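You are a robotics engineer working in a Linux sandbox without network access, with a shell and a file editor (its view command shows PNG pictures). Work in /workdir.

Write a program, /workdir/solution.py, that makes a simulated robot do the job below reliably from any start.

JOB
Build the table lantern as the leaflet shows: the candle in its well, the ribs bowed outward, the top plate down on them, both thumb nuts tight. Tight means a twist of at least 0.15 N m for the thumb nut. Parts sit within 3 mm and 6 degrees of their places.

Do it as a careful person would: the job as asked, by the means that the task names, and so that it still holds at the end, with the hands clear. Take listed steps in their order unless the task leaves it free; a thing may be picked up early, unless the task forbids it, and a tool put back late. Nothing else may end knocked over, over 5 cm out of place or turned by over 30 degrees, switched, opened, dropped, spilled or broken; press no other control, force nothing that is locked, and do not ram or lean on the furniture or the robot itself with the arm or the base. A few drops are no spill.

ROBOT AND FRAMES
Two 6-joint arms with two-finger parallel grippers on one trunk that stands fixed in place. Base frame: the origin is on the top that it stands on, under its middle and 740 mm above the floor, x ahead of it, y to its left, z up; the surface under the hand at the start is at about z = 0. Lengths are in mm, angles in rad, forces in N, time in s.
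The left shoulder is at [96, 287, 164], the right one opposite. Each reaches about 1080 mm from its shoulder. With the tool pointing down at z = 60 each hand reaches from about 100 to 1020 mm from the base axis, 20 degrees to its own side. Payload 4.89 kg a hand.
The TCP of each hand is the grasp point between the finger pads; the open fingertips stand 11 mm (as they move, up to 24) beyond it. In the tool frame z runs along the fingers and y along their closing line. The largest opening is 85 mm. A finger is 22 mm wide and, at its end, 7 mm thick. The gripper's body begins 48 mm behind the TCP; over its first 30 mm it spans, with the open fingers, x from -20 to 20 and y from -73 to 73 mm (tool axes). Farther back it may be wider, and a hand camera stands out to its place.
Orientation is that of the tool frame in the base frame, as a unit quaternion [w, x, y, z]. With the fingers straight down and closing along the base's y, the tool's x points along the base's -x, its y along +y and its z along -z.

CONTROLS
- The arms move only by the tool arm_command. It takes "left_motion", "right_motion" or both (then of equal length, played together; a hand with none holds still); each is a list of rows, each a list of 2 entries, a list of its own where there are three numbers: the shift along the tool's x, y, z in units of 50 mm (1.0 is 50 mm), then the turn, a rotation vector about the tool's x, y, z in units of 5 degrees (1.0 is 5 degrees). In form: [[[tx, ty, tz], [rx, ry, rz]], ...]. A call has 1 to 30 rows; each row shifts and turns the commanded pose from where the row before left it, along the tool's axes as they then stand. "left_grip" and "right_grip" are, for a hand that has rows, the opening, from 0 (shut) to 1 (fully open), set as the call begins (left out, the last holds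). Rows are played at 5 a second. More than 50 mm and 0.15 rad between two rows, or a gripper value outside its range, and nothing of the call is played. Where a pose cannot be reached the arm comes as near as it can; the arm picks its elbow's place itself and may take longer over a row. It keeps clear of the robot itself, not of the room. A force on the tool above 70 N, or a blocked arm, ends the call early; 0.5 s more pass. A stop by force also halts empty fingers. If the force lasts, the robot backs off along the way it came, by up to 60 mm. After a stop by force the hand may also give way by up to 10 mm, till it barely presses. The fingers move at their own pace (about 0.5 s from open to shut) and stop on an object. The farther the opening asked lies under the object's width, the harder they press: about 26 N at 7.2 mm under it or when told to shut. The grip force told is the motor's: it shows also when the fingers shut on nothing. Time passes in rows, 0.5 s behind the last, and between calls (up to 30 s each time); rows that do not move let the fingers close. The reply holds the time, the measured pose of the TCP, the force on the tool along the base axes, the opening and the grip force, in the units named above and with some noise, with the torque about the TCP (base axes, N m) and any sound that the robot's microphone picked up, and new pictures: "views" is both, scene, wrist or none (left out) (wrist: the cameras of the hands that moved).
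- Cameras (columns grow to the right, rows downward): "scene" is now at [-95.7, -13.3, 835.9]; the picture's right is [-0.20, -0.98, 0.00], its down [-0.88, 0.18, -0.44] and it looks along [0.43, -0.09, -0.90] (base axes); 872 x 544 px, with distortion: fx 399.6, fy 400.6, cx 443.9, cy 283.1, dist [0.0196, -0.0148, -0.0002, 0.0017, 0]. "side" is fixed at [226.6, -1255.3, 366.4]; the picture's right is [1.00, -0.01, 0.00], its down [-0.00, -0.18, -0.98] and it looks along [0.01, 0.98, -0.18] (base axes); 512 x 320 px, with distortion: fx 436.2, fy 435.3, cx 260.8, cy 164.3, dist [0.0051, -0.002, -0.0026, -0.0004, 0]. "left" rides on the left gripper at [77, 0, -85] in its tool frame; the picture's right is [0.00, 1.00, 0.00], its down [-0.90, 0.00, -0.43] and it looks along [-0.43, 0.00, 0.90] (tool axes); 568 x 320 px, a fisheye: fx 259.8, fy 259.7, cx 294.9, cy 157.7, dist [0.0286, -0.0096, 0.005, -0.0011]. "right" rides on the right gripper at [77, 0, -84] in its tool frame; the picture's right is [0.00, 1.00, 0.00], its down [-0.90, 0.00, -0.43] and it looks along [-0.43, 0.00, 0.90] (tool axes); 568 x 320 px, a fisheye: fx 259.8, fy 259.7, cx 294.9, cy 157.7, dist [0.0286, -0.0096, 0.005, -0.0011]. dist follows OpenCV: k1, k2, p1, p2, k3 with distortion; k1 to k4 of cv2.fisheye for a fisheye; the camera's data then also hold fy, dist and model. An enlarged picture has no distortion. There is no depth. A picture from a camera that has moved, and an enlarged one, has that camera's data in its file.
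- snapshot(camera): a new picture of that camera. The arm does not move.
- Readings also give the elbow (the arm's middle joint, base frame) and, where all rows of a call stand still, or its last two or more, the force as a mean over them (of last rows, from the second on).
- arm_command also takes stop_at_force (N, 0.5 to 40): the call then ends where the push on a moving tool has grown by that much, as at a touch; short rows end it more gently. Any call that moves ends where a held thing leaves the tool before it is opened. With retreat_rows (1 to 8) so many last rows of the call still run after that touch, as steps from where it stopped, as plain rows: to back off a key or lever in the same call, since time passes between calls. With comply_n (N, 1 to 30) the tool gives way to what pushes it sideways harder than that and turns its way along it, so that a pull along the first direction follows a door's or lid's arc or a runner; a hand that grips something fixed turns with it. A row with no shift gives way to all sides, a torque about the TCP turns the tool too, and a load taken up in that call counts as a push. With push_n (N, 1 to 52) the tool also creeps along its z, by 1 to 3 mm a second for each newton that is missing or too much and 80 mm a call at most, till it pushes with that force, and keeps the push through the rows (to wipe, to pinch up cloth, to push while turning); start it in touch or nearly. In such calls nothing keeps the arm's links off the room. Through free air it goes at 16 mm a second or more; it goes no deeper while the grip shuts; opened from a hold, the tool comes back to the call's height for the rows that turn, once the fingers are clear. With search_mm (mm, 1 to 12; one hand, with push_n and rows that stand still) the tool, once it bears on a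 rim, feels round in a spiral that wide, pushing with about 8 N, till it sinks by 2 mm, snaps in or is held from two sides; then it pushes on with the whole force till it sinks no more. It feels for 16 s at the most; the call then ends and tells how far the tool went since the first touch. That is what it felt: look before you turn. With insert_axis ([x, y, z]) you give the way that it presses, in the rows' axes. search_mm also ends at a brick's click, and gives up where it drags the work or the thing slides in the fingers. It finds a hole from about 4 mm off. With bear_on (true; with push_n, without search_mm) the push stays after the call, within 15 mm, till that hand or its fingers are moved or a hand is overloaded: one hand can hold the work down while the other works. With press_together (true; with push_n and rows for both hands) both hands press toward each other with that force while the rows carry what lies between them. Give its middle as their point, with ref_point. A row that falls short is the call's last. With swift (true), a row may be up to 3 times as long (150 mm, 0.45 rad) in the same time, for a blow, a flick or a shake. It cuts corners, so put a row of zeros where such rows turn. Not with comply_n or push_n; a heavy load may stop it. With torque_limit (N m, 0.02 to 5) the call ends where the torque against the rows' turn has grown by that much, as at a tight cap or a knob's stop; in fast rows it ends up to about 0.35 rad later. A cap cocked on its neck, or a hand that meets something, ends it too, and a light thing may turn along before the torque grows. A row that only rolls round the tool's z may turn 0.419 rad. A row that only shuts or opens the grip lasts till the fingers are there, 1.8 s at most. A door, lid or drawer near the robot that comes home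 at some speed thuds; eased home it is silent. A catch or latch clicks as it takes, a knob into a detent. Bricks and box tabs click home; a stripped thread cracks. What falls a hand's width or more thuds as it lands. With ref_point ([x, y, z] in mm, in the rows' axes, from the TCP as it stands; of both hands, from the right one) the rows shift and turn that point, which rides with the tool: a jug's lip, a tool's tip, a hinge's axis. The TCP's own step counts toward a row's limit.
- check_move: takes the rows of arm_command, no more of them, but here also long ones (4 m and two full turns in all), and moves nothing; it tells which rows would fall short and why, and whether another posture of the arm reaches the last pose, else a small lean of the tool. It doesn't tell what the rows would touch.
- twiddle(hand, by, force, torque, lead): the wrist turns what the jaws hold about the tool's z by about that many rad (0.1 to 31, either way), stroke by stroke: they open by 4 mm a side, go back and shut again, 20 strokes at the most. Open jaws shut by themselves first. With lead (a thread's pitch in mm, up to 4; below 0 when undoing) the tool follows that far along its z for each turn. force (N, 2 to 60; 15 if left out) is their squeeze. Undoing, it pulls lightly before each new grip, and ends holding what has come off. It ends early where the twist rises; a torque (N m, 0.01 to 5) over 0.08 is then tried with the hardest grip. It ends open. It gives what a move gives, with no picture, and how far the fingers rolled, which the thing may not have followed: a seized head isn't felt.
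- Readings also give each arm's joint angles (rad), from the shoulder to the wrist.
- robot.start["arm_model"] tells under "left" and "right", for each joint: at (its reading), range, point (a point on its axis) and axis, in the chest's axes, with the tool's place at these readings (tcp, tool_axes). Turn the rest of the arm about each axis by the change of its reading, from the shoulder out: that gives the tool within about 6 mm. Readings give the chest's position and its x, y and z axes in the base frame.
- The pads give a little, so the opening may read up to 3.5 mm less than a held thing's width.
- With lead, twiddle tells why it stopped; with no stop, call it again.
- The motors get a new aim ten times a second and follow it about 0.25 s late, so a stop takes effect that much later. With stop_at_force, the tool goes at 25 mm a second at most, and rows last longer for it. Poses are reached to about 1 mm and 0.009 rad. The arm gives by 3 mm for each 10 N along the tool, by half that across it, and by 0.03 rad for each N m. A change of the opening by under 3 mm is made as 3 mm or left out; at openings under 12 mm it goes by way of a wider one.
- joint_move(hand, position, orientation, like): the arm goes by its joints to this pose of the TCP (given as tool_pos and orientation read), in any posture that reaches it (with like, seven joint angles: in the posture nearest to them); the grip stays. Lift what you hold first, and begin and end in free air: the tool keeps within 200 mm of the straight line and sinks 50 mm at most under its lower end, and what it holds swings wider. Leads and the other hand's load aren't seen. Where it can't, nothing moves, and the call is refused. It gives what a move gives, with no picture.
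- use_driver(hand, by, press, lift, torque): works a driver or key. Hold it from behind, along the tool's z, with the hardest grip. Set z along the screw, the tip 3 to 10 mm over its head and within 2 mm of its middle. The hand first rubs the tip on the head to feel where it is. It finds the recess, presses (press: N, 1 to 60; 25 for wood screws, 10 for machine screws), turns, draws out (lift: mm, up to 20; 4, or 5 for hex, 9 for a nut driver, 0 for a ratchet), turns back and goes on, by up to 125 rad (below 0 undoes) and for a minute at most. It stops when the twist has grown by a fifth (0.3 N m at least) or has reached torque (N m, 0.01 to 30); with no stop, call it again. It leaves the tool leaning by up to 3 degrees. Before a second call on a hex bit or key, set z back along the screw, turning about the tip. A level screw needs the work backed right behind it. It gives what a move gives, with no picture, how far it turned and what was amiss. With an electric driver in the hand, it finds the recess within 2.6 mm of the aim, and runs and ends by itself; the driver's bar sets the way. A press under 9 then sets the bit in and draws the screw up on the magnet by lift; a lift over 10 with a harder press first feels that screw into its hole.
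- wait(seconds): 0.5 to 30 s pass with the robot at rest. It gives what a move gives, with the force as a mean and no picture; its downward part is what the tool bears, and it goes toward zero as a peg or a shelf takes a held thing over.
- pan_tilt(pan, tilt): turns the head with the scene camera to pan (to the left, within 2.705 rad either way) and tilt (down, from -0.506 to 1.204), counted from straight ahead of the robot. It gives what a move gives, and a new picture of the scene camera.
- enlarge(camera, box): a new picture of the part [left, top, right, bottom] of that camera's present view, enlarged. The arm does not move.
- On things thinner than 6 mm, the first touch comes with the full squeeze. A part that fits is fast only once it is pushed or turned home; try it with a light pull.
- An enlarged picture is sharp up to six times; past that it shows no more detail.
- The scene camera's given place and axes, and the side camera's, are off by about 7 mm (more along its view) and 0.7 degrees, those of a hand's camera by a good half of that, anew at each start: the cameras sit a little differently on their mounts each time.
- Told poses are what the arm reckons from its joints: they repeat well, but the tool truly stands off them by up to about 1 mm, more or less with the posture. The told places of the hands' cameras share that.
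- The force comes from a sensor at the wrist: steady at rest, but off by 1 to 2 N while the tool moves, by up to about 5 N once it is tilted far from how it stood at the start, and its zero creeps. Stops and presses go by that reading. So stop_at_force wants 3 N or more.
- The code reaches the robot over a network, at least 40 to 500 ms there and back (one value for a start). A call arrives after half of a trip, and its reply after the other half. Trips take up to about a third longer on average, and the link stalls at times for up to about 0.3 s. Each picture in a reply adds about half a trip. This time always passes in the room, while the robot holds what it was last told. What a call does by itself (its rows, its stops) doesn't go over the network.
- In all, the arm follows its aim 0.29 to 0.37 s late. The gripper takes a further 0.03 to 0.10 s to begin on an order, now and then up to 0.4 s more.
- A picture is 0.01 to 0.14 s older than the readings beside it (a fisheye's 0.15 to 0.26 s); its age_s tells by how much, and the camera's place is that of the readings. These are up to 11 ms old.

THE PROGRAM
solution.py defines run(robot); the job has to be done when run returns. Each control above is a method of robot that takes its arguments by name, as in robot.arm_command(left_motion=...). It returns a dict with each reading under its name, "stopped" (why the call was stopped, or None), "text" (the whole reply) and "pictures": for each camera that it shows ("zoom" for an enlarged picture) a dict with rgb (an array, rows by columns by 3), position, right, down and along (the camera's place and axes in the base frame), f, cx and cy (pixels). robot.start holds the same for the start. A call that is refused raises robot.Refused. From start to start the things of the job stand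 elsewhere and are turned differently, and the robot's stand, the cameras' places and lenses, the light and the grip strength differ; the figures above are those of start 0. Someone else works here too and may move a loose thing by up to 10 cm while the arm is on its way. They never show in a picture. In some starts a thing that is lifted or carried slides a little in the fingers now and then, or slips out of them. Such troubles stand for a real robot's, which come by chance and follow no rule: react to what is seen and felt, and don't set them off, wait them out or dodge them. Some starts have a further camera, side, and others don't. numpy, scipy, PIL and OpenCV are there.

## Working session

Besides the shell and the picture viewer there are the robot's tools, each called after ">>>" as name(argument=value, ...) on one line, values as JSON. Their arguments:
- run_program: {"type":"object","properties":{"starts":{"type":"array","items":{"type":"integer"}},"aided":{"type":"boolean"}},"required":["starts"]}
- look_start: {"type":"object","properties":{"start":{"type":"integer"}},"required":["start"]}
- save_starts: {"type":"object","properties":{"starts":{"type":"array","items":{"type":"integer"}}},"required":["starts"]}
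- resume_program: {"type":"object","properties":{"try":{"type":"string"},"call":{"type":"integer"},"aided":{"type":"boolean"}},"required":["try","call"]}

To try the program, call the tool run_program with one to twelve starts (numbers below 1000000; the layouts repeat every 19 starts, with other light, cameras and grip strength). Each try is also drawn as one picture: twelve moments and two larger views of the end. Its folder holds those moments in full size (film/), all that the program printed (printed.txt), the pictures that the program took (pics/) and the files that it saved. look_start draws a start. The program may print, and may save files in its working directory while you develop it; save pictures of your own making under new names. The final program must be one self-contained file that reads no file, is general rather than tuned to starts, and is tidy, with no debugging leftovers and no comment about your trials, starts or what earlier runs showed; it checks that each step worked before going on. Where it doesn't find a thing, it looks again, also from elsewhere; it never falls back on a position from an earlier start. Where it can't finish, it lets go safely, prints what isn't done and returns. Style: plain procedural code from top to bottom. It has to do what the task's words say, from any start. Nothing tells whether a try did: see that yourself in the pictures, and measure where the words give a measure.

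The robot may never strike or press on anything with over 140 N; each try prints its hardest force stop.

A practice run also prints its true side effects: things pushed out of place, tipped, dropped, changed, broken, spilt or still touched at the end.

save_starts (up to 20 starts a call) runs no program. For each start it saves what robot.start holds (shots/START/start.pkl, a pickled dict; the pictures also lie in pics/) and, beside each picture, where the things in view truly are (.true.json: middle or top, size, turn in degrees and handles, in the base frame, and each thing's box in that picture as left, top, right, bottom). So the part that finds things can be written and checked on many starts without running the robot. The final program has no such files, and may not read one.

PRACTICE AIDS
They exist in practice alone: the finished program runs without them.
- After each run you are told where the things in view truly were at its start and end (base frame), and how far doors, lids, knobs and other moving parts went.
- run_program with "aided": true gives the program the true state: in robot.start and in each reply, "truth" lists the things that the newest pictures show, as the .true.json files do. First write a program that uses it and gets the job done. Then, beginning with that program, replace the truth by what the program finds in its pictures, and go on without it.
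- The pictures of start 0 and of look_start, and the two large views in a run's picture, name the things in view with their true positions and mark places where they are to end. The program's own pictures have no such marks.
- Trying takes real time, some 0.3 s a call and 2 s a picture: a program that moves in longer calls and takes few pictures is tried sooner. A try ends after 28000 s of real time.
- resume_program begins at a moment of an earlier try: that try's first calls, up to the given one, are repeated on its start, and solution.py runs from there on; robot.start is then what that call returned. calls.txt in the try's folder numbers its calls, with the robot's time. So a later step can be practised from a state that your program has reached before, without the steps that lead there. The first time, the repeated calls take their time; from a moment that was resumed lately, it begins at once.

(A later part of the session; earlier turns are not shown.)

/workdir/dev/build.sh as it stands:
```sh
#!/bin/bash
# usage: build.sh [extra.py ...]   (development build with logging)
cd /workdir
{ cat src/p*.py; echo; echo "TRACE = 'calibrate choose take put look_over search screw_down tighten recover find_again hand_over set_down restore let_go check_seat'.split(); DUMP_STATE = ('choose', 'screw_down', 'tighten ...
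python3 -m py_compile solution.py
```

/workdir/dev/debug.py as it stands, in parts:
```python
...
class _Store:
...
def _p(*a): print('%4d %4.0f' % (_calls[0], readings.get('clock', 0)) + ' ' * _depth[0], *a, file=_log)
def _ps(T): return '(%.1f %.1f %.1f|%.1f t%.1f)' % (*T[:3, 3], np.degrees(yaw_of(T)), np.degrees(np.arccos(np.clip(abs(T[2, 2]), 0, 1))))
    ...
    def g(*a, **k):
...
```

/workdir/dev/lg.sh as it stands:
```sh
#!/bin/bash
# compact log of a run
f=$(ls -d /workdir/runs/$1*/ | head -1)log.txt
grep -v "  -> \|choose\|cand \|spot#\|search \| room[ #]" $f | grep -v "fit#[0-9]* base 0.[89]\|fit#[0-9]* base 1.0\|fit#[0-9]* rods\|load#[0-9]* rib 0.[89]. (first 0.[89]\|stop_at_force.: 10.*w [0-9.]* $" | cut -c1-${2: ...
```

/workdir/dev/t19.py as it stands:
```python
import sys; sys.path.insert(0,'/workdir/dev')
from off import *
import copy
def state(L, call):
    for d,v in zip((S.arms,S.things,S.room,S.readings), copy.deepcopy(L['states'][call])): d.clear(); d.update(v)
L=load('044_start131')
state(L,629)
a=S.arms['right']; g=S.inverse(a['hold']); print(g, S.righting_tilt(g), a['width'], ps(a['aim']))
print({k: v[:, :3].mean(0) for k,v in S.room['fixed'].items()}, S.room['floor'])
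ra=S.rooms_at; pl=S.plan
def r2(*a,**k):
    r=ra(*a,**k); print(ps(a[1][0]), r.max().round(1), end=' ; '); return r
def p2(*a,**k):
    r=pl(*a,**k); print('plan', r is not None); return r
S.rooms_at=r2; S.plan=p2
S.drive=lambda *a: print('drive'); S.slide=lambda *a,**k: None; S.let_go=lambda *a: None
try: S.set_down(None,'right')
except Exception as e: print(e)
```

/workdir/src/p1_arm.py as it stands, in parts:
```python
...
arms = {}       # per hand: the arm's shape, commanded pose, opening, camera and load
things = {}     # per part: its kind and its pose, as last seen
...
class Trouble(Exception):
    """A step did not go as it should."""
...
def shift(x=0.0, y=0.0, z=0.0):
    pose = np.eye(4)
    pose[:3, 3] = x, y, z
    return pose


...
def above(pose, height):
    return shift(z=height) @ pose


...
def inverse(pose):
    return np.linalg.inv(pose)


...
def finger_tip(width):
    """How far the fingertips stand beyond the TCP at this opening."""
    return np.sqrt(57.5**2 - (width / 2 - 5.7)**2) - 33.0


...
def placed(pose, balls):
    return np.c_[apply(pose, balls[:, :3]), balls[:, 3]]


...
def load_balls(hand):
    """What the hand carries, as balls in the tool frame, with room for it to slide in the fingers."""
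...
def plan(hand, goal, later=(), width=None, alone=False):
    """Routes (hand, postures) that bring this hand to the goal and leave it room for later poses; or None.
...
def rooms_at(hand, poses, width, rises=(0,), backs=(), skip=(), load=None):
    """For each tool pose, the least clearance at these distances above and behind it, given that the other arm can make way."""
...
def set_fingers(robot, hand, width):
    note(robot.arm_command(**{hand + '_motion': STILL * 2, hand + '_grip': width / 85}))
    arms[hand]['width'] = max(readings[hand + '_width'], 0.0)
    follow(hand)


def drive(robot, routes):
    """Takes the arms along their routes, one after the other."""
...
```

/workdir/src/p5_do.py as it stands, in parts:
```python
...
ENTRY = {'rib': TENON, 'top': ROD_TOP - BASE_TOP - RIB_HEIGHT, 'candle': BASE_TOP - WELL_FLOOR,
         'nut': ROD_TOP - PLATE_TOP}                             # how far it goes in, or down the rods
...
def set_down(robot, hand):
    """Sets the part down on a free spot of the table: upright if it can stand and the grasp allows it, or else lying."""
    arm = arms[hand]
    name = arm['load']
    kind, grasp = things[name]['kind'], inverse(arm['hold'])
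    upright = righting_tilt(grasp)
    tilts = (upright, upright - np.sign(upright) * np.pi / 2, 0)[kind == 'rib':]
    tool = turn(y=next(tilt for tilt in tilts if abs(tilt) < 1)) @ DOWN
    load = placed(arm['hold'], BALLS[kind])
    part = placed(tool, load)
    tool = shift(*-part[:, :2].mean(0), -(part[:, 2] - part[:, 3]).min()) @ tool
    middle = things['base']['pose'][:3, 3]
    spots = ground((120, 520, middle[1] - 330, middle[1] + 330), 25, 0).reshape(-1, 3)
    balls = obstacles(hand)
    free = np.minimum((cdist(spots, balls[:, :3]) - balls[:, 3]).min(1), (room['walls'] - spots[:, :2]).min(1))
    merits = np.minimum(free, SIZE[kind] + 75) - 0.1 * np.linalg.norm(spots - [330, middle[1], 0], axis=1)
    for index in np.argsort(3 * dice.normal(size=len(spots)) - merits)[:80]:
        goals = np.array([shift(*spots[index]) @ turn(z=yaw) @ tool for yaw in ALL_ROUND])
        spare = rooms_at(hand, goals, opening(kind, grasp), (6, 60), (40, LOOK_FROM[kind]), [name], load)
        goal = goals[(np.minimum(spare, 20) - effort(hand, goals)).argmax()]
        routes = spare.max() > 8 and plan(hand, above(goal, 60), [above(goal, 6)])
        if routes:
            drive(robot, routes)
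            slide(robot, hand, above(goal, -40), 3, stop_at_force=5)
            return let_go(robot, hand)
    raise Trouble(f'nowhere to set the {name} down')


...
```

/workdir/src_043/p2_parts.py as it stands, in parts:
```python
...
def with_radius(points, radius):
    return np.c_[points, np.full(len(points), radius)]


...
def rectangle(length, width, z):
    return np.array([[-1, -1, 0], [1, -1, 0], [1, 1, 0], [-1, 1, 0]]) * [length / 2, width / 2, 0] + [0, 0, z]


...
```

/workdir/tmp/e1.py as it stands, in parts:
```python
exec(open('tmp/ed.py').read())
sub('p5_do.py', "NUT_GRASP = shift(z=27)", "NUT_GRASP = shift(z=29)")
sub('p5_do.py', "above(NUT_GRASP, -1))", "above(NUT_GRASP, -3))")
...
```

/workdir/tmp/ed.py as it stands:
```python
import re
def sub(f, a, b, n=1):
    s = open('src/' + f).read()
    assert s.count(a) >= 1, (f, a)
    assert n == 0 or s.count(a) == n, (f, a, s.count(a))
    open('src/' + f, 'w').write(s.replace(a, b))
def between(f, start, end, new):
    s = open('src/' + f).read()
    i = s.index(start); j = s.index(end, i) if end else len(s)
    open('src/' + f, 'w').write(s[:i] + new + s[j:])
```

```bash
cd /workdir; python3 - <<'E'
exec(open('tmp/ed.py').read())
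sub('p5_do.py', """    part = placed(tool, load)
    tool = shift(*-part[:, :2].mean(0), -(part[:, 2] - part[:, 3]).min()) @ tool
""", """    outer = placed(tool, np.vstack([load, with_radius(rectangle(22, arm['width'], finger_tip(0)), 0)]))
    tool = shift(*-outer[:, :2].mean(0), -(outer[:, 2] - outer[:, 3]).min()) @ tool
""")
E
python3 dev/t19.py | cut -c1-400 | tail -3
cat > dev/x10.py <<'E'

# development only: lets the part fall on purpose, to exercise the recovery
_plan_drops = []
_put0 = put
def put(robot, hand, seat):
    arm = arms[hand]; name = arm['load']; kind = things[name]['kind']
    done = sum(t['kind'] == kind and 'seat' in t for t in things.values())
    for d in _plan_drops:
        if d[0] == kind and done >= d[1]:
            _plan_drops.remove(d)
            goal = above(things['base']['pose'] @ seat, ENTRY[kind]) @ inverse(arm['hold'])
            for k in range(60):
                if d[2] == 'over': g = shift(*dice.normal(size=2) * 6, dice.uniform(20, 60)) @ goal
                else:
                    u = dice.uniform(0.1, 0.7); g = arm['aim'].copy(); g[:2, 3] += u * (goal - g)[:2, 3] + dice.normal(size=2) * 15; g[2, 3] += dice.uniform(0, 130)
                routes = rooms_at(hand, g, arm['width'], load=load_balls(hand))[0] > 2 and plan(hand, g)
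                if routes: break
            drive(robot, routes)
            _p('DROP', name, d[2], _ps(things[name]['pose'])); print('DROP', name, d[2])
            set_fingers(robot, hand, arm['width'] + 7)
            set_fingers(robot, hand, arm['width'] + 4)
            things[name]['lost'] = True; arm['load'] = None
            raise Trouble('dropped')
    return _put0(robot, hand, seat)
_run0 = run
def run(robot):
    global dice
    dice = np.random.default_rng(int(abs(robot.start['left_tool_pos'][0] + robot.start['pictures']['left']['rgb'].sum())))
    _plan_drops[:] = DROPS()
    _run0(robot)
def DROPS(): return [('candle', 0, 'way'), ('nut', 0, 'way'), ('nut', 1, 'way' if dice.random() < 0.6 else 'over')]
E
dev/build.sh dev/x10.py
```

```text
{'mast': array([-59.5,   0. , 412. ]), 'leaflet 0': array([512.78,  67.52, 132.  ]), 'rack 1': array([220.58, 220.31,  13.16]), 'rack 2': array([309.98, 219.96,  13.16]), 'rack 3': array([ 265.29, -120.78,   13.16]), 'rack 4': array([ 310.53, -120.98,   13.16]), 'rack 5': array([ 220.12, -120.66,   13.16]), 'rack 6': array([265.55, 220.23,  13.16])} 0.0
(474.4 419.9 25.7|180.0 t9.2) -14.1 ; (499.4 419.9 25.7|180.0 t9.2) -40.2 ; (449.4 419.9 25.7|180.0 t9.2) 3.3 ; (424.4 419.9 25.7|180.0 t9.2) 11.6 ; plan True
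drive
```

>>> run_program(starts=[152,153,154,155,156,157,158,159,160,161,167,168], aided=true)

```text
start 152: the program ran to its end; ended at 2228 s after 805 calls; force stops 0; side effects: none; picture: runs/045_start152/film.png
truly, at the start (base frame, mm): lantern base middle [242.0, 20.0, 78.0], turned -153.0 degrees; electric candle middle [393.0, 296.0, 35.0], turned 33.0 degrees; lantern rib middle [270.0, 226.0, 75.0], turned 90.0 degrees; lantern rib middle [315.0, 226.0, 75.0], turned 90.0 degrees; lantern rib middle [360.0, 226.0, 75.0], turned 90.0 degrees; lantern rib middle [270.0, -127.0, 75.0], turned -90.0 degrees; lantern rib middle [315.0, -127.0, 75.0], turned -90.0 degrees; lantern rib middle [360.0, -127.0, 75.0], turned -90.0 degrees; top plate middle [242.0, -310.0, 24.0], turned 177.0 degrees; thumb nut middle [170.0, 161.0, 8.0], turned -126.0 degrees; thumb nut middle [184.0, 228.0, 8.0], turned -90.0 degrees; leaflet middle [543.0, -7.0, 133.0], turned -87.0 degrees
truly, at the end (base frame, mm): lantern base middle [242.0, 20.0, 78.0], turned -153.0 degrees; electric candle middle [134.0, 496.0, 19.0], turned -162.0 degrees; lantern rib middle [270.0, 226.0, 75.0], turned 90.0 degrees; lantern rib middle [316.0, 227.0, 75.0], turned 90.0 degrees; lantern rib middle [360.0, 226.0, 75.0], turned 90.0 degrees; lantern rib middle [270.0, -127.0, 75.0], turned -90.0 degrees; lantern rib middle [315.0, -127.0, 75.0], turned -90.0 degrees; lantern rib middle [360.0, -127.0, 75.0], turned -90.0 degrees; top plate middle [242.0, -310.0, 24.0], turned 177.0 degrees; thumb nut middle [170.0, 161.0, 8.0], turned -126.0 degrees; thumb nut middle [184.0, 228.0, 8.0], turned -90.0 degrees; leaflet middle [543.0, -7.0, 133.0],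 turned -87.0 degrees; axle cap middle [340.0, -470.0, 9.0], turned -90.0 degrees; axle cap middle [280.0, -475.0, 9.0], turned -90.0 degrees; green gear middle [355.0, -555.0, 10.0], turned 180.0 degrees
DROP candle way
dropped
cannot find the candle
cannot find the candle
cannot find the candle
cannot find the candle
cannot find the candle
cannot find the candle
cannot find the candle
cannot find the candle
cannot find the candle
cannot find the candle
cannot find the candle
cannot find the candle
cannot find the candle
cannot find the candle
cannot find the candle
Not done: putting a candle in its place, putting a rib in its place, putting a rib in its place, putting a rib in its place, putting a rib in its place, putting a rib in its place, putting a rib in its place, putting a top in its place, putting a nut in its place, putting a nut in its place, screwing down nut 1, screwing down nut 2, tightening nut 1, tightening nut 2

start 153: the program ran to its end; ended at 2889 s after 1246 calls; force stops 0; side effects: none; picture: runs/045_start153/film.png
truly, at the start (base frame, mm): lantern base middle [253.0, 64.0, 78.0], turned -133.0 degrees; electric candle middle [449.0, 237.0, 35.0], turned 85.0 degrees; lantern rib middle [320.0, 226.0, 75.0], turned 90.0 degrees; lantern rib middle [365.0, 226.0, 75.0], turned 90.0 degrees; lantern rib middle [410.0, 226.0, 75.0], turned 90.0 degrees; lantern rib middle [320.0, -127.0, 75.0], turned -90.0 degrees; lantern rib middle [365.0, -127.0, 75.0], turned -90.0 degrees; lantern rib middle [410.0, -127.0, 75.0], turned -90.0 degrees; top plate middle [262.0, -285.0, 24.0], turned 76.0 degrees; thumb nut middle [431.0, 361.0, 8.0], turned -83.0 degrees; thumb nut middle [202.0, 225.0, 8.0], turned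 94.0 degrees; leaflet middle [587.0, -25.0, 133.0], turned -79.0 degrees
truly, at the end (base frame, mm): lantern base middle [253.0, 65.0, 78.0], turned -134.0 degrees; electric candle middle [253.0, 65.0, 41.0], turned 121.0 degrees; lantern rib middle [214.0, 103.0, 75.0], turned 136.0 degrees; lantern rib middle [201.0, 50.0, 75.0], turned -164.0 degrees; lantern rib middle [266.0, 118.0, 75.0], turned 76.0 degrees; lantern rib middle [293.0, 27.0, 75.0], turned -44.0 degrees; lantern rib middle [240.0, 12.0, 75.0], turned -104.0 degrees; lantern rib middle [306.0, 80.0, 75.0], turned 16.0 degrees; top plate middle [253.0, 65.0, 162.0], turned 46.0 degrees; thumb nut middle [216.0, 26.0, 156.0], turned 137.0 degrees; thumb nut middle [460.0, 110.0, 15.0], turned 118.0 degrees; green gear middle [405.0, -555.0, 10.0], turned 180.0 degrees; blue gear middle [315.0, -560.0, 10.0], turned 110.0 degrees; gear board middle [335.0, -750.0, 26.0], turned -90.0 degrees; axle cap middle [390.0, -470.0, 9.0], turned -90.0 degrees; axle cap middle [330.0, -475.0, 9.0], turned -90.0 degrees
DROP candle way
dropped
the rib 6 does not go home
the rib 3 has slipped out of the fingers
DROP nut 2 way
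dropped
no room to take the nut 2
DROP nut 2 over
dropped
cannot find the nut 2
cannot find the nut 2
cannot find the nut 2
cannot find the nut 2
cannot find the nut 2
cannot find the nut 2
cannot find the nut 2
cannot find the nut 2
cannot find the nut 2
cannot find the nut 2
cannot find the nut 2
cannot find the nut 2
cannot find the nut 2
cannot find the nut 2
cannot find the nut 2
Not done: putting a nut in its place, screwing down nut 1, screwing down nut 2, tightening nut 1, tightening nut 2

start 154: the program ran to its end; ended at 560 s after 284 calls; force stops 0; side effects: none; picture: runs/045_start154/film.png
truly, at the start (base frame, mm): lantern base middle [265.0, 156.0, 78.0], turned -17.0 degrees; electric candle middle [462.0, 222.0, 35.0], turned 6.0 degrees; lantern rib middle [320.0, 327.0, 75.0], turned 90.0 degrees; lantern rib middle [365.0, 327.0, 75.0], turned 90.0 degrees; lantern rib middle [410.0, 327.0, 75.0], turned 90.0 degrees; lantern rib middle [320.0, -27.0, 75.0], turned -90.0 degrees; lantern rib middle [365.0, -27.0, 75.0], turned -90.0 degrees; lantern rib middle [410.0, -27.0, 75.0], turned -90.0 degrees; top plate middle [488.0, -180.0, 24.0], turned 10.0 degrees; thumb nut middle [490.0, 320.0, 8.0], turned 140.0 degrees; thumb nut middle [310.0, 469.0, 8.0], turned -127.0 degrees; axle cap middle [390.0, -370.0, 9.0], turned -90.0 degrees; green gear middle [405.0, -455.0, 10.0], turned 180.0 degrees; leaflet middle [629.0, -650.0, 133.0], turned -90.0 degrees; axle cap middle [330.0, -375.0, 9.0], turned -90.0 degrees; leaflet middle [624.0, 149.0, 133.0], turned -91.0 degrees
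truly, at the end (base frame, mm): lantern base middle [265.0, 156.0, 78.0], turned -17.0 degrees; electric candle middle [177.0, -49.0, 19.0], turned -90.0 degrees; lantern rib middle [320.0, 327.0, 75.0], turned 90.0 degrees; lantern rib middle [365.0, 327.0, 75.0], turned 90.0 degrees; lantern rib middle [410.0, 327.0, 75.0], turned 90.0 degrees; lantern rib middle [320.0, -27.0, 75.0], turned -90.0 degrees; lantern rib middle [365.0, -27.0, 75.0], turned -90.0 degrees; lantern rib middle [410.0, -27.0, 75.0], turned -90.0 degrees; top plate middle [488.0, -180.0, 24.0], turned 10.0 degrees; thumb nut middle [490.0, 320.0, 8.0], turned 140.0 degrees; thumb nut middle [310.0, 469.0, 8.0], turned -127.0 degrees; axle cap middle [330.0, -375.0, 9.0], turned -90.0 degrees; axle cap middle [390.0, -370.0, 9.0], turned -90.0 degrees
DROP candle way
dropped
Not done: putting a candle in its place, putting a rib in its place, putting a rib in its place, putting a rib in its place, putting a rib in its place, putting a rib in its place, putting a rib in its place, putting a top in its place, putting a nut in its place, putting a nut in its place, screwing down nut 1, screwing down nut 2, tightening nut 1, tightening nut 2

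start 155: the program ran to its end; ended at 1675 s after 839 calls; force stops 0; side effects: none; picture: runs/045_start155/film.png
truly, at the start (base frame, mm): lantern base middle [356.0, 98.0, 78.0], turned 14.0 degrees; electric candle middle [494.0, 271.0, 35.0], turned -176.0 degrees; lantern rib middle [320.0, 226.0, 75.0], turned 90.0 degrees; lantern rib middle [365.0, 226.0, 75.0], turned 90.0 degrees; lantern rib middle [410.0, 226.0, 75.0], turned 90.0 degrees; lantern rib middle [320.0, -127.0, 75.0], turned -90.0 degrees; lantern rib middle [365.0, -127.0, 75.0], turned -90.0 degrees; lantern rib middle [410.0, -127.0, 75.0], turned -90.0 degrees; top plate middle [408.0, -316.0, 24.0], turned 160.0 degrees; thumb nut middle [188.0, 57.0, 8.0], turned -177.0 degrees; thumb nut middle [187.0, 238.0, 8.0], turned -62.0 degrees; leaflet middle [575.0, 8.0, 133.0], turned -93.0 degrees; axle cap middle [390.0, -470.0, 9.0], turned -90.0 degrees
truly, at the end (base frame, mm): lantern base middle [361.0, 100.0, 78.0], turned 12.0 degrees; electric candle middle [361.0, 99.0, 41.0], turned 156.0 degrees; lantern rib middle [350.0, 153.0, 75.0], turned 102.0 degrees; lantern rib middle [402.0, 136.0, 75.0], turned 42.0 degrees; lantern rib middle [309.0, 117.0, 75.0], turned 162.0 degrees; lantern rib middle [321.0, 63.0, 75.0], turned -138.0 degrees; lantern rib middle [372.0, 46.0, 75.0], turned -79.0 degrees; lantern rib middle [413.0, 83.0, 75.0], turned -18.0 degrees; top plate middle [361.0, 100.0, 162.0], turned -168.0 degrees; thumb nut middle [414.0, 111.0, 151.0], turned -75.0 degrees; thumb nut middle [309.0, 89.0, 151.0], turned 162.0 degrees; leaflet middle [575.0, 8.0, 133.0], turned -93.0 degrees
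DROP candle way
dropped
DROP nut 1 way
dropped
no room to take the nut 1
no room to take the nut 1
the nut 1 is not where it was
DROP nut 2 way
dropped
the nut 2 is not where it was
the nut 2 is not where it was
The lantern is built.

start 156: the program ran to its end; ended at 176 s after 88 calls; force stops 0; side effects: none; picture: runs/045_start156/film.png
truly, at the start (base frame, mm): lantern base middle [162.0, 113.0, 78.0], turned -175.0 degrees; electric candle middle [162.0, 271.0, 35.0], turned -66.0 degrees; lantern rib middle [220.0, 327.0, 75.0], turned 90.0 degrees; lantern rib middle [265.0, 327.0, 75.0], turned 90.0 degrees; lantern rib middle [310.0, 327.0, 75.0], turned 90.0 degrees; lantern rib middle [220.0, -27.0, 75.0], turned -90.0 degrees; lantern rib middle [265.0, -27.0, 75.0], turned -90.0 degrees; lantern rib middle [310.0, -27.0, 75.0], turned -90.0 degrees; top plate middle [353.0, -237.0, 24.0], turned 137.0 degrees; thumb nut middle [234.0, 535.0, 8.0], turned -165.0 degrees; thumb nut middle [245.0, 249.0, 8.0], turned -176.0 degrees; axle cap middle [290.0, -370.0, 9.0], turned -90.0 degrees; green gear middle [305.0, -455.0, 10.0], turned 180.0 degrees; axle cap middle [230.0, -375.0, 9.0], turned -90.0 degrees; leaflet middle [529.0, -650.0, 133.0], turned -90.0 degrees; leaflet middle [521.0, 109.0, 133.0], turned -92.0 degrees
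truly, at the end (base frame, mm): lantern base middle [162.0, 113.0, 78.0], turned -175.0 degrees; electric candle middle [179.0, 337.0, 19.0], turned 171.0 degrees; lantern rib middle [220.0, 327.0, 75.0], turned 90.0 degrees; lantern rib middle [265.0, 327.0, 75.0], turned 90.0 degrees; lantern rib middle [310.0, 327.0, 75.0], turned 90.0 degrees; lantern rib middle [220.0, -27.0, 75.0], turned -90.0 degrees; lantern rib middle [265.0, -27.0, 75.0], turned -90.0 degrees; lantern rib middle [310.0, -27.0, 75.0], turned -90.0 degrees; top plate middle [353.0, -237.0, 24.0], turned 137.0 degrees; thumb nut middle [234.0, 535.0, 8.0], turned -165.0 degrees; thumb nut middle [245.0, 249.0, 8.0], turned -176.0 degrees
DROP candle way
dropped
neither hand can get at the candle
neither hand can get at the candle
neither hand can get at the candle
neither hand can get at the candle
neither hand can get at the candle
neither hand can get at the candle
neither hand can get at the candle
neither hand can get at the candle
neither hand can get at the candle
neither hand can get at the candle
neither hand can get at the candle
neither hand can get at the candle
neither hand can get at the candle
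neither hand can get at the candle
neither hand can get at the candle
Not done: putting a candle in its place, putting a rib in its place, putting a rib in its place, putting a rib in its place, putting a rib in its place, putting a rib in its place, putting a rib in its place, putting a top in its place, putting a nut in its place, putting a nut in its place, screwing down nut 1, screwing down nut 2, tightening nut 1, tightening nut 2

start 157: the program ran to its end; ended at 664 s after 300 calls; force stops 0; side effects: none; picture: runs/045_start157/film.png
truly, at the start (base frame, mm): lantern base middle [343.0, 22.0, 78.0], turned 152.0 degrees; electric candle middle [390.0, 298.0, 35.0], turned 110.0 degrees; lantern rib middle [270.0, 227.0, 75.0], turned 90.0 degrees; lantern rib middle [315.0, 227.0, 75.0], turned 90.0 degrees; lantern rib middle [360.0, 227.0, 75.0], turned 90.0 degrees; lantern rib middle [270.0, -127.0, 75.0], turned -90.0 degrees; lantern rib middle [315.0, -127.0, 75.0], turned -90.0 degrees; lantern rib middle [360.0, -127.0, 75.0], turned -90.0 degrees; top plate middle [374.0, -328.0, 24.0], turned -134.0 degrees; thumb nut middle [319.0, 170.0, 8.0], turned -82.0 degrees; thumb nut middle [347.0, 439.0, 8.0], turned -5.0 degrees; leaflet middle [579.0, 50.0, 133.0], turned -90.0 degrees
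truly, at the end (base frame, mm): lantern base middle [343.0, 22.0, 78.0], turned 152.0 degrees; electric candle middle [156.0, 117.0, 19.0], turned 90.0 degrees; lantern rib middle [270.0, 227.0, 75.0], turned 90.0 degrees; lantern rib middle [315.0, 227.0, 75.0], turned 90.0 degrees; lantern rib middle [360.0, 227.0, 75.0], turned 90.0 degrees; lantern rib middle [270.0, -127.0, 75.0], turned -90.0 degrees; lantern rib middle [315.0, -127.0, 75.0], turned -90.0 degrees; lantern rib middle [360.0, -127.0, 75.0], turned -90.0 degrees; top plate middle [374.0, -328.0, 24.0], turned -134.0 degrees; thumb nut middle [319.0, 170.0, 8.0], turned -82.0 degrees; thumb nut middle [347.0, 439.0, 8.0], turned -5.0 degrees; leaflet middle [579.0, 50.0, 133.0], turned -90.0 degrees
DROP candle way
dropped
Not done: putting a candle in its place, putting a rib in its place, putting a rib in its place, putting a rib in its place, putting a rib in its place, putting a rib in its place, putting a rib in its place, putting a top in its place, putting a nut in its place, putting a nut in its place, screwing down nut 1, screwing down nut 2, tightening nut 1, tightening nut 2

start 158: the program ran to its end; ended at 985 s after 413 calls; force stops 0; side effects: none; picture: runs/045_start158/film.png
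truly, at the start (base frame, mm): lantern base middle [312.0, 120.0, 78.0], turned 97.0 degrees; electric candle middle [260.0, 454.0, 35.0], turned -115.0 degrees; lantern rib middle [220.0, 327.0, 75.0], turned 90.0 degrees; lantern rib middle [265.0, 327.0, 75.0], turned 90.0 degrees; lantern rib middle [310.0, 327.0, 75.0], turned 90.0 degrees; lantern rib middle [220.0, -27.0, 75.0], turned -90.0 degrees; lantern rib middle [265.0, -27.0, 75.0], turned -90.0 degrees; lantern rib middle [310.0, -27.0, 75.0], turned -90.0 degrees; top plate middle [265.0, -173.0, 24.0], turned 103.0 degrees; thumb nut middle [331.0, 246.0, 8.0], turned -46.0 degrees; thumb nut middle [404.0, 446.0, 8.0], turned -11.0 degrees; axle cap middle [290.0, -370.0, 9.0], turned -90.0 degrees; green gear middle [305.0, -455.0, 10.0], turned 180.0 degrees; leaflet middle [513.0, 103.0, 133.0], turned -92.0 degrees; axle cap middle [230.0, -375.0, 9.0], turned -90.0 degrees; leaflet middle [529.0, -650.0, 133.0], turned -90.0 degrees
truly, at the end (base frame, mm): lantern base middle [312.0, 120.0, 78.0], turned 97.0 degrees; electric candle middle [281.0, 496.0, 19.0], turned -25.0 degrees; lantern rib middle [220.0, 327.0, 75.0], turned 90.0 degrees; lantern rib middle [265.0, 327.0, 75.0], turned 90.0 degrees; lantern rib middle [310.0, 327.0, 75.0], turned 90.0 degrees; lantern rib middle [220.0, -27.0, 75.0], turned -90.0 degrees; lantern rib middle [265.0, -27.0, 75.0], turned -90.0 degrees; lantern rib middle [310.0, -27.0, 75.0], turned -90.0 degrees; top plate middle [265.0, -173.0, 24.0], turned 103.0 degrees; thumb nut middle [331.0, 246.0, 8.0], turned -46.0 degrees; thumb nut middle [404.0, 446.0, 8.0], turned -11.0 degrees; axle cap middle [290.0, -370.0, 9.0], turned -90.0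 degrees; axle cap middle [230.0, -375.0, 9.0], turned -90.0 degrees; green gear middle [305.0, -455.0, 10.0], turned 180.0 degrees; blue gear middle [215.0, -460.0, 10.0], turned 110.0 degrees; leaflet middle [513.0, 103.0, 133.0], turned -92.0 degrees
the candle has slipped out of the fingers
cannot find the candle
cannot find the candle
cannot find the candle
cannot find the candle
cannot find the candle
cannot find the candle
cannot find the candle
cannot find the candle
cannot find the candle
cannot find the candle
cannot find the candle
cannot find the candle
cannot find the candle
cannot find the candle
cannot find the candle
Not done: putting a candle in its place, putting a rib in its place, putting a rib in its place, putting a rib in its place, putting a rib in its place, putting a rib in its place, putting a rib in its place, putting a top in its place, putting a nut in its place, putting a nut in its place, screwing down nut 1, screwing down nut 2, tightening nut 1, tightening nut 2

start 159: the program ran to its end; ended at 1897 s after 934 calls; force stops 0; side effects: none; picture: runs/045_start159/film.png
truly, at the start (base frame, mm): lantern base middle [272.0, 78.0, 78.0], turned -34.0 degrees; electric candle middle [563.0, 390.0, 35.0], turned -177.0 degrees; lantern rib middle [320.0, 226.0, 75.0], turned 90.0 degrees; lantern rib middle [365.0, 226.0, 75.0], turned 90.0 degrees; lantern rib middle [410.0, 226.0, 75.0], turned 90.0 degrees; lantern rib middle [320.0, -127.0, 75.0], turned -90.0 degrees; lantern rib middle [365.0, -127.0, 75.0], turned -90.0 degrees; lantern rib middle [410.0, -127.0, 75.0], turned -90.0 degrees; top plate middle [464.0, -337.0, 24.0], turned -52.0 degrees; thumb nut middle [358.0, 322.0, 8.0],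 turned 111.0 degrees; thumb nut middle [420.0, 328.0, 8.0], turned 50.0 degrees; leaflet middle [605.0, 56.0, 133.0], turned -87.0 degrees; axle cap middle [390.0, -470.0, 9.0], turned -90.0 degrees
truly, at the end (base frame, mm): lantern base middle [272.0, 78.0, 78.0], turned -34.0 degrees; electric candle middle [272.0, 79.0, 41.0], turned 110.0 degrees; lantern rib middle [248.0, 127.0, 75.0], turned 116.0 degrees; lantern rib middle [302.0, 123.0, 75.0], turned 56.0 degrees; lantern rib middle [326.0, 74.0, 75.0], turned -4.0 degrees; lantern rib middle [242.0, 33.0, 75.0], turned -124.0 degrees; lantern rib middle [296.0, 29.0, 75.0], turned -64.0 degrees; lantern rib middle [217.0, 82.0, 75.0], turned 176.0 degrees; top plate middle [272.0, 78.0, 162.0], turned -34.0 degrees; thumb nut middle [491.0, 148.0, 10.0], turned -177.0 degrees; thumb nut middle [420.0, 328.0, 8.0], turned 50.0 degrees; leaflet middle [605.0, 56.0, 133.0], turned -87.0 degrees
DROP candle way
dropped
DROP nut 1 way
dropped
cannot find the nut 1
cannot find the nut 1
cannot find the nut 1
cannot find the nut 1
cannot find the nut 1
cannot find the nut 1
cannot find the nut 1
cannot find the nut 1
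cannot find the nut 1
cannot find the nut 1
cannot find the nut 1
cannot find the nut 1
cannot find the nut 1
cannot find the nut 1
cannot find the nut 1
Not done: putting a nut in its place, putting a nut in its place, screwing down nut 1, screwing down nut 2, tightening nut 1, tightening nut 2

start 160: the program ran to its end; ended at 1329 s after 656 calls; force stops 0; side effects: none; picture: runs/045_start160/film.png
truly, at the start (base frame, mm): lantern base middle [302.0, -25.0, 78.0], turned 148.0 degrees; electric candle middle [359.0, 257.0, 35.0], turned 26.0 degrees; lantern rib middle [320.0, 176.0, 75.0], turned 90.0 degrees; lantern rib middle [365.0, 176.0, 75.0], turned 90.0 degrees; lantern rib middle [410.0, 176.0, 75.0], turned 90.0 degrees; lantern rib middle [320.0, -177.0, 75.0], turned -90.0 degrees; lantern rib middle [365.0, -177.0, 75.0], turned -90.0 degrees; lantern rib middle [410.0, -177.0, 75.0], turned -90.0 degrees; top plate middle [197.0, -254.0, 24.0], turned -28.0 degrees; thumb nut middle [327.0, 427.0, 8.0], turned -133.0 degrees; thumb nut middle [447.0, 79.0, 8.0], turned 111.0 degrees; leaflet middle [618.0, 3.0, 133.0], turned -90.0 degrees; axle cap middle [390.0, -520.0, 9.0], turned -90.0 degrees; axle cap middle [330.0, -525.0, 9.0], turned -90.0 degrees
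truly, at the end (base frame, mm): lantern base middle [305.0, -29.0, 78.0], turned 141.0 degrees; electric candle middle [304.0, -29.0, 41.0], turned 173.0 degrees; lantern rib middle [270.0, -71.0, 75.0], turned -130.0 degrees; lantern rib middle [359.0, -37.0, 75.0], turned -9.0 degrees; lantern rib middle [286.0, 22.0, 75.0], turned 111.0 degrees; lantern rib middle [340.0, 13.0, 75.0], turned 51.0 degrees; lantern rib middle [324.0, -80.0, 75.0], turned -69.0 degrees; lantern rib middle [251.0, -20.0, 75.0], turned 171.0 degrees; top plate middle [305.0, -29.0, 162.0], turned -39.0 degrees; thumb nut middle [347.0, -63.0, 151.0], turned -43.0 degrees; thumb nut middle [263.0, 5.0, 151.0], turned 9.0 degrees; leaflet middle [618.0, 3.0, 133.0], turned -90.0 degrees
DROP candle way
dropped
DROP nut 1 way
dropped
DROP nut 2 way
dropped
the nut 2 is not where it was
The lantern is built.

start 161: the program ran to its end; ended at 2402 s after 867 calls; force stops 0; side effects: none; picture: runs/045_start161/film.png
truly, at the start (base frame, mm): lantern base middle [218.0, 33.0, 78.0], turned -132.0 degrees; electric candle middle [383.0, 308.0, 35.0], turned -84.0 degrees; lantern rib middle [220.0, 176.0, 75.0], turned 90.0 degrees; lantern rib middle [265.0, 176.0, 75.0], turned 90.0 degrees; lantern rib middle [310.0, 176.0, 75.0], turned 90.0 degrees; lantern rib middle [220.0, -177.0, 75.0], turned -90.0 degrees; lantern rib middle [265.0, -177.0, 75.0], turned -90.0 degrees; lantern rib middle [310.0, -177.0, 75.0], turned -90.0 degrees; top plate middle [415.0, -368.0, 24.0], turned -145.0 degrees; thumb nut middle [304.0, 306.0, 8.0], turned -115.0 degrees; thumb nut middle [102.0, 194.0, 8.0], turned -179.0 degrees; leaflet middle [482.0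, -3.0, 133.0], turned -95.0 degrees
truly, at the end (base frame, mm): lantern base middle [218.0, 33.0, 78.0], turned -132.0 degrees; electric candle middle [298.0, 562.0, 19.0], turned 138.0 degrees; lantern rib middle [220.0, 176.0, 75.0], turned 90.0 degrees; lantern rib middle [260.0, 176.0, 75.0], turned 90.0 degrees; lantern rib middle [315.0, 176.0, 75.0], turned 90.0 degrees; lantern rib middle [220.0, -177.0, 75.0], turned -90.0 degrees; lantern rib middle [265.0, -177.0, 75.0], turned -90.0 degrees; lantern rib middle [310.0, -177.0, 75.0], turned -90.0 degrees; top plate middle [415.0, -368.0, 24.0], turned -145.0 degrees; thumb nut middle [304.0, 306.0, 8.0], turned -115.0 degrees; thumb nut middle [102.0, 194.0, 8.0], turned -179.0 degrees; leaflet middle [482.0, -3.0, 133.0], turned -95.0 degrees
DROP candle way
dropped
cannot find the candle
cannot find the candle
cannot find the candle
cannot find the candle
cannot find the candle
cannot find the candle
cannot find the candle
cannot find the candle
cannot find the candle
cannot find the candle
cannot find the candle
cannot find the candle
cannot find the candle
cannot find the candle
cannot find the candle
Not done: putting a candle in its place, putting a rib in its place, putting a rib in its place, putting a rib in its place, putting a rib in its place, putting a rib in its place, putting a rib in its place, putting a top in its place, putting a nut in its place, putting a nut in its place, screwing down nut 1, screwing down nut 2, tightening nut 1, tightening nut 2

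start 167: the program ran to its end; ended at 1919 s after 852 calls; force stops 0; side effects: ln nut0 on the floor; picture: runs/045_start167/film.png
truly, at the start (base frame, mm): lantern base middle [288.0, 65.0, 78.0], turned -80.0 degrees; electric candle middle [326.0, 463.0, 35.0], turned -47.0 degrees; lantern rib middle [320.0, 277.0, 75.0], turned 90.0 degrees; lantern rib middle [365.0, 277.0, 75.0], turned 90.0 degrees; lantern rib middle [410.0, 277.0, 75.0], turned 90.0 degrees; lantern rib middle [320.0, -77.0, 75.0], turned -90.0 degrees; lantern rib middle [365.0, -77.0, 75.0], turned -90.0 degrees; lantern rib middle [410.0, -77.0, 75.0], turned -90.0 degrees; top plate middle [299.0, -206.0, 24.0], turned 99.0 degrees; thumb nut middle [216.0, 239.0, 8.0], turned 119.0 degrees; thumb nut middle [398.0, 333.0, 8.0], turned -10.0 degrees; leaflet middle [620.0, 45.0, 133.0], turned -91.0 degrees; axle cap middle [390.0, -420.0, 9.0], turned -90.0 degrees; green gear middle [405.0, -505.0, 10.0], turned 180.0 degrees; axle cap middle [330.0, -425.0, 9.0], turned -90.0 degrees
truly, at the end (base frame, mm): lantern base middle [288.0, 65.0, 78.0], turned -80.0 degrees; electric candle middle [288.0, 65.0, 41.0], turned -23.0 degrees; lantern rib middle [269.0, 14.0, 75.0], turned -110.0 degrees; lantern rib middle [253.0, 107.0, 75.0], turned 130.0 degrees; lantern rib middle [235.0, 56.0, 75.0], turned -170.0 degrees; lantern rib middle [307.0, 116.0, 75.0], turned 70.0 degrees; lantern rib middle [342.0, 74.0, 75.0], turned 10.0 degrees; lantern rib middle [323.0, 23.0, 75.0], turned -50.0 degrees; top plate middle [289.0, 65.0, 162.0], turned 100.0 degrees; thumb nut middle [-832.0, -430.0, -727.0], turned -125.0 degrees; thumb nut middle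 [398.0, 333.0, 8.0], turned -10.0 degrees
DROP candle way
dropped
DROP nut 1 way
dropped
the nut 1 is not where it was
the nut 1 has slipped out of the fingers
cannot find the nut 1
cannot find the nut 1
cannot find the nut 1
cannot find the nut 1
cannot find the nut 1
cannot find the nut 1
the nut 1 is not where it was
cannot find the nut 1
cannot find the nut 1
cannot find the nut 1
cannot find the nut 1
cannot find the nut 1
Not done: putting a nut in its place, putting a nut in its place, screwing down nut 1, screwing down nut 2, tightening nut 1, tightening nut 2

start 168: the program ran to its end; ended at 738 s after 408 calls; force stops 0; side effects: none; picture: runs/045_start168/film.png
truly, at the start (base frame, mm): lantern base middle [345.0, 123.0, 78.0], turned 119.0 degrees; electric candle middle [154.0, 214.0, 35.0], turned 117.0 degrees; lantern rib middle [270.0, 327.0, 75.0], turned 90.0 degrees; lantern rib middle [315.0, 327.0, 75.0], turned 90.0 degrees; lantern rib middle [360.0, 327.0, 75.0], turned 90.0 degrees; lantern rib middle [270.0, -27.0, 75.0], turned -90.0 degrees; lantern rib middle [315.0, -27.0, 75.0], turned -90.0 degrees; lantern rib middle [360.0, -27.0, 75.0], turned -90.0 degrees; top plate middle [337.0, -241.0, 24.0], turned 71.0 degrees; thumb nut middle [310.0, 399.0, 8.0], turned 136.0 degrees; thumb nut middle [364.0, 382.0, 8.0], turned -104.0 degrees; axle cap middle [340.0, -370.0, 9.0], turned -90.0 degrees; green gear middle [355.0, -455.0, 10.0], turned 180.0 degrees; axle cap middle [280.0, -375.0, 9.0], turned -90.0 degrees; blue gear middle [265.0, -460.0, 10.0], turned 110.0 degrees; leaflet middle [579.0, -650.0, 133.0], turned -90.0 degrees
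truly, at the end (base frame, mm): lantern base middle [346.0, 123.0, 78.0], turned 118.0 degrees; electric candle middle [346.0, 124.0, 41.0], turned 11.0 degrees; lantern rib middle [395.0, 149.0, 75.0], turned 28.0 degrees; lantern rib middle [348.0, 178.0, 75.0], turned 88.0 degrees; lantern rib middle [393.0, 94.0, 75.0], turned -32.0 degrees; lantern rib middle [298.0, 97.0, 75.0], turned -152.0 degrees; lantern rib middle [300.0, 152.0, 75.0], turned 148.0 degrees; lantern rib middle [345.0, 69.0, 75.0], turned -92.0 degrees; top plate middle [346.0, 123.0, 162.0], turned 118.0 degrees; thumb nut middle [266.0, 159.0, 8.0], turned -169.0 degrees; thumb nut middle [321.0, 171.0, 156.0], turned -122.0 degrees; leaflet middle [581.0, 161.0, 133.0], turned -91.0 degrees
the candle is not in the fingers
DROP candle way
dropped
DROP nut 1 way
dropped
neither hand can get at the nut
neither hand can get at the nut
neither hand can get at the nut
neither hand can get at the nut
neither hand can get at the nut
neither hand can get at the nut
neither hand can get at the nut
neither hand can get at the nut
neither hand can get at the nut
neither hand can get at the nut
neither hand can get at the nut
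neither hand can get at the nut
neither hand can get at the nut
neither hand can get at the nut
neither hand can get at the nut
neither hand can get at the nut
Not done: putting a nut in its place, screwing down nut 1, screwing down nut 2, tightening nut 1, tightening nut 2
```

```bash
cd /workdir; dev/lg.sh 045_start154 170 | awk '/DROP/{f=1} f' | grep -v look_over | head -30; echo; dev/lg.sh 045_start158 170 | awk '/slipped/{f=1} f' | grep -v look_over | head -14; echo;  dev/lg.sh 045_start152 170 | awk '/DROP/{f=1} f' | grep -v look_over | head -12; echo;  dev/lg.sh 045_start161 170 | awk '/DROP/{f=1} f' | grep -v look_over | head -12
```

```text
  50   95  DROP candle way (348.7 180.3 99.2|0.0 t0.2)
  52   98  TROUBLE dropped
  52   98 recover 
  55  103  find_again  candle
  61  118   sift#8 3 0.73(457 196 18 t90)
  68  140   sift#9 3 0.91(455 197 19 t87)
  68  140   made out#16 candle 0.79 (422.0 190.7 19.0|9.2 t90.0) axis [ 0.99  0.16 -0.  ]
  68  140 take  right candle (10.4 -0.0 35.9|-0.0 t67.1)
  71  152  fit#17 candle 0.89 (422.0 190.7 19.0|8.1 t89.9) [-0.06 -0.02  0.01] [-0.01 -0.02  0.  ]
  76  160   load#18 candle 0.77 (first 0.67) (421.1 190.6 20.2|12.5 t89.6) [ 1.22 -0.1  -0.93] [ 0.02 -0.31  0.  ] 
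  78  165 set_down  right
  80  174  play right {'stop_at_force': 5} (179.6 -49.4 30.5|-179.8 t22.5) short [ 0.31 -0.09 41.15] F [0.2, 0.0, 0.6] w 37.6 stopped in row 23 (right hand): the force on
  80  174  let_go  right
  83  179 take  right candle (10.4 -0.0 35.9|-0.0 t67.0)
  86  182  fit#19 candle 0.90 (143.7 -48.2 19.9|-140.4 t90.0) [-0.2  -1.14  0.94] [-0.04 -0.02  0.  ]
  90  190   load#20 candle 0.86 (first 0.86) (143.2 -48.4 19.6|157.6 t89.9) [-0.25  0.12 -0.49] [ 0.18  0.02 -0.01] 
  92  194 set_down  right
  94  200  play right {'stop_at_force': 5} (176.9 -24.2 31.2|-179.8 t23.0) short [-1.62  0.   40.5 ] F [-0.2, -0.6, 1.4] w 37.6 stopped in row 23 (right hand): the force 
  94  200  let_go  right
  97  205 take  right candle (10.4 0.0 35.9|-0.0 t67.0)
 100  208  fit#21 candle 0.91 (141.6 -31.7 19.3|-153.4 t90.0) [-0.13  7.32  0.69] [-0.15 -0.02 -0.  ]
 104  215   load#22 candle 0.82 (first 0.74) (141.0 -31.6 20.1|13.0 t89.6) [ 0.75 -0.04 -0.6 ] [-0.05 -0.45 -0.01] 
 106  220 set_down  right
 108  227  play right {'stop_at_force': 5} (180.3 -24.4 30.4|-179.7 t22.5) short [ 0.6  -0.15 41.12] F [-0.2, -0.4, 0.5] w 37.2 stopped in row 22 (right hand): the force 
 108  227  let_go  right
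 111  232 take  right candle (10.4 0.0 35.9|-0.0 t67.0)
 114  235  fit#23 candle 0.84 (143.4 -24.4 19.8|-101.4 t90.0) [-0.26  0.03  0.37] [ 0.07 -0.02  0.  ]
 118  242   load#24 candle 0.86 (first 0.86) (142.7 -24.2 19.4|-120.3 t89.9) [-0.38  0.05 -0.63] [ 0.03  0.03 -0.01] 
 120  246 set_down  right
 122  252  play right {'stop_at_force': 5} (179.7 -73.9 30.5|179.9 t23.3) short [ 0.75  0.27 40.3 ] F [0.3, 0.0, 1.4] w 37.2 stopped in row 22 (right hand): the force on 

  50   87  TROUBLE the candle has slipped out of the fingers
  50   87 recover 
  58   99  find_again  candle
  62  110   sift#8 1 0.53(282 498 18 t90)
  70  127   sift#9 4 0.77(282 498 18 t90)
  85  228   sift#10 10 0.70(282 498 19 t89)
  85  228   TROUBLE cannot find the candle
  85  228 recover 
  87  240  find_again  candle
  89  246   sift#11 1 0.50(283 500 18 t90)
  95  256   sift#12 4 0.75(282 498 18 t90)
 107  278   sift#13 10 0.70(282 498 18 t92)
 107  278   TROUBLE cannot find the candle
 107  278 recover 

  47   86  DROP candle way (350.5 230.5 184.8|0.1 t0.2)
  49   90  TROUBLE dropped
  49   90 recover 
  52   94  find_again  candle
  61  112   sift#8 3 0.23(277 21 35 t0) 0.22(269 71 34 t88) 0.21(300 -4 36 t33)
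  68  133   sift#9 3 0.17(231 25 36 t85) 0.15(232 59 35 t1) 0.14(234 -13 34 t89)
  68  133   made out#16 candle 0.07 (237.9 11.6 36.8|-85.7 t88.6) axis [-0.08  1.    0.02]
  74  153   sift#10 3 0.12(212 55 36 t15)
  74  153   made out#17 candle 0.20 (221.4 46.6 86.8|147.1 t16.5) axis [-0.24  0.15 -0.96]
  82  177   sift#11 6 0.36(138 504 34 t47)
  99  225   sift#12 12 0.47(127 516 20 t131)
 101  242   TROUBLE cannot find the candle

  50  101  DROP candle way (309.9 173.3 185.7|-0.0 t0.1)
  52  103  TROUBLE dropped
  52  103 recover 
  55  108  find_again  candle
  61  118   sift#8 3 0.33(165 61 37 t35) 0.31(195 68 34 t78)
  67  135   sift#9 3 -0.03(160 32 31 t60)
  67  135   made out#16 candle 0.12 (160.2 47.6 1.9|27.8 t8.1) axis [-0.12 -0.07  0.99]
  73  149   sift#10 6 0.33(160 50 36 t13) 0.29(168 16 36 t13) 0.29(293 554 24 t146)
  83  184   sift#11 3 0.04(171 46 37 t31)
  83  184   made out#17 candle 0.11 (156.3 44.5 7.5|-143.4 t31.0) axis [0.41 0.31 0.86]
  95  209   sift#12 12 0.41(297 559 23 t143) 0.31(618 339 83 t68) 0.30(311 557 50 t19)
  95  209   TROUBLE cannot find the candle
```

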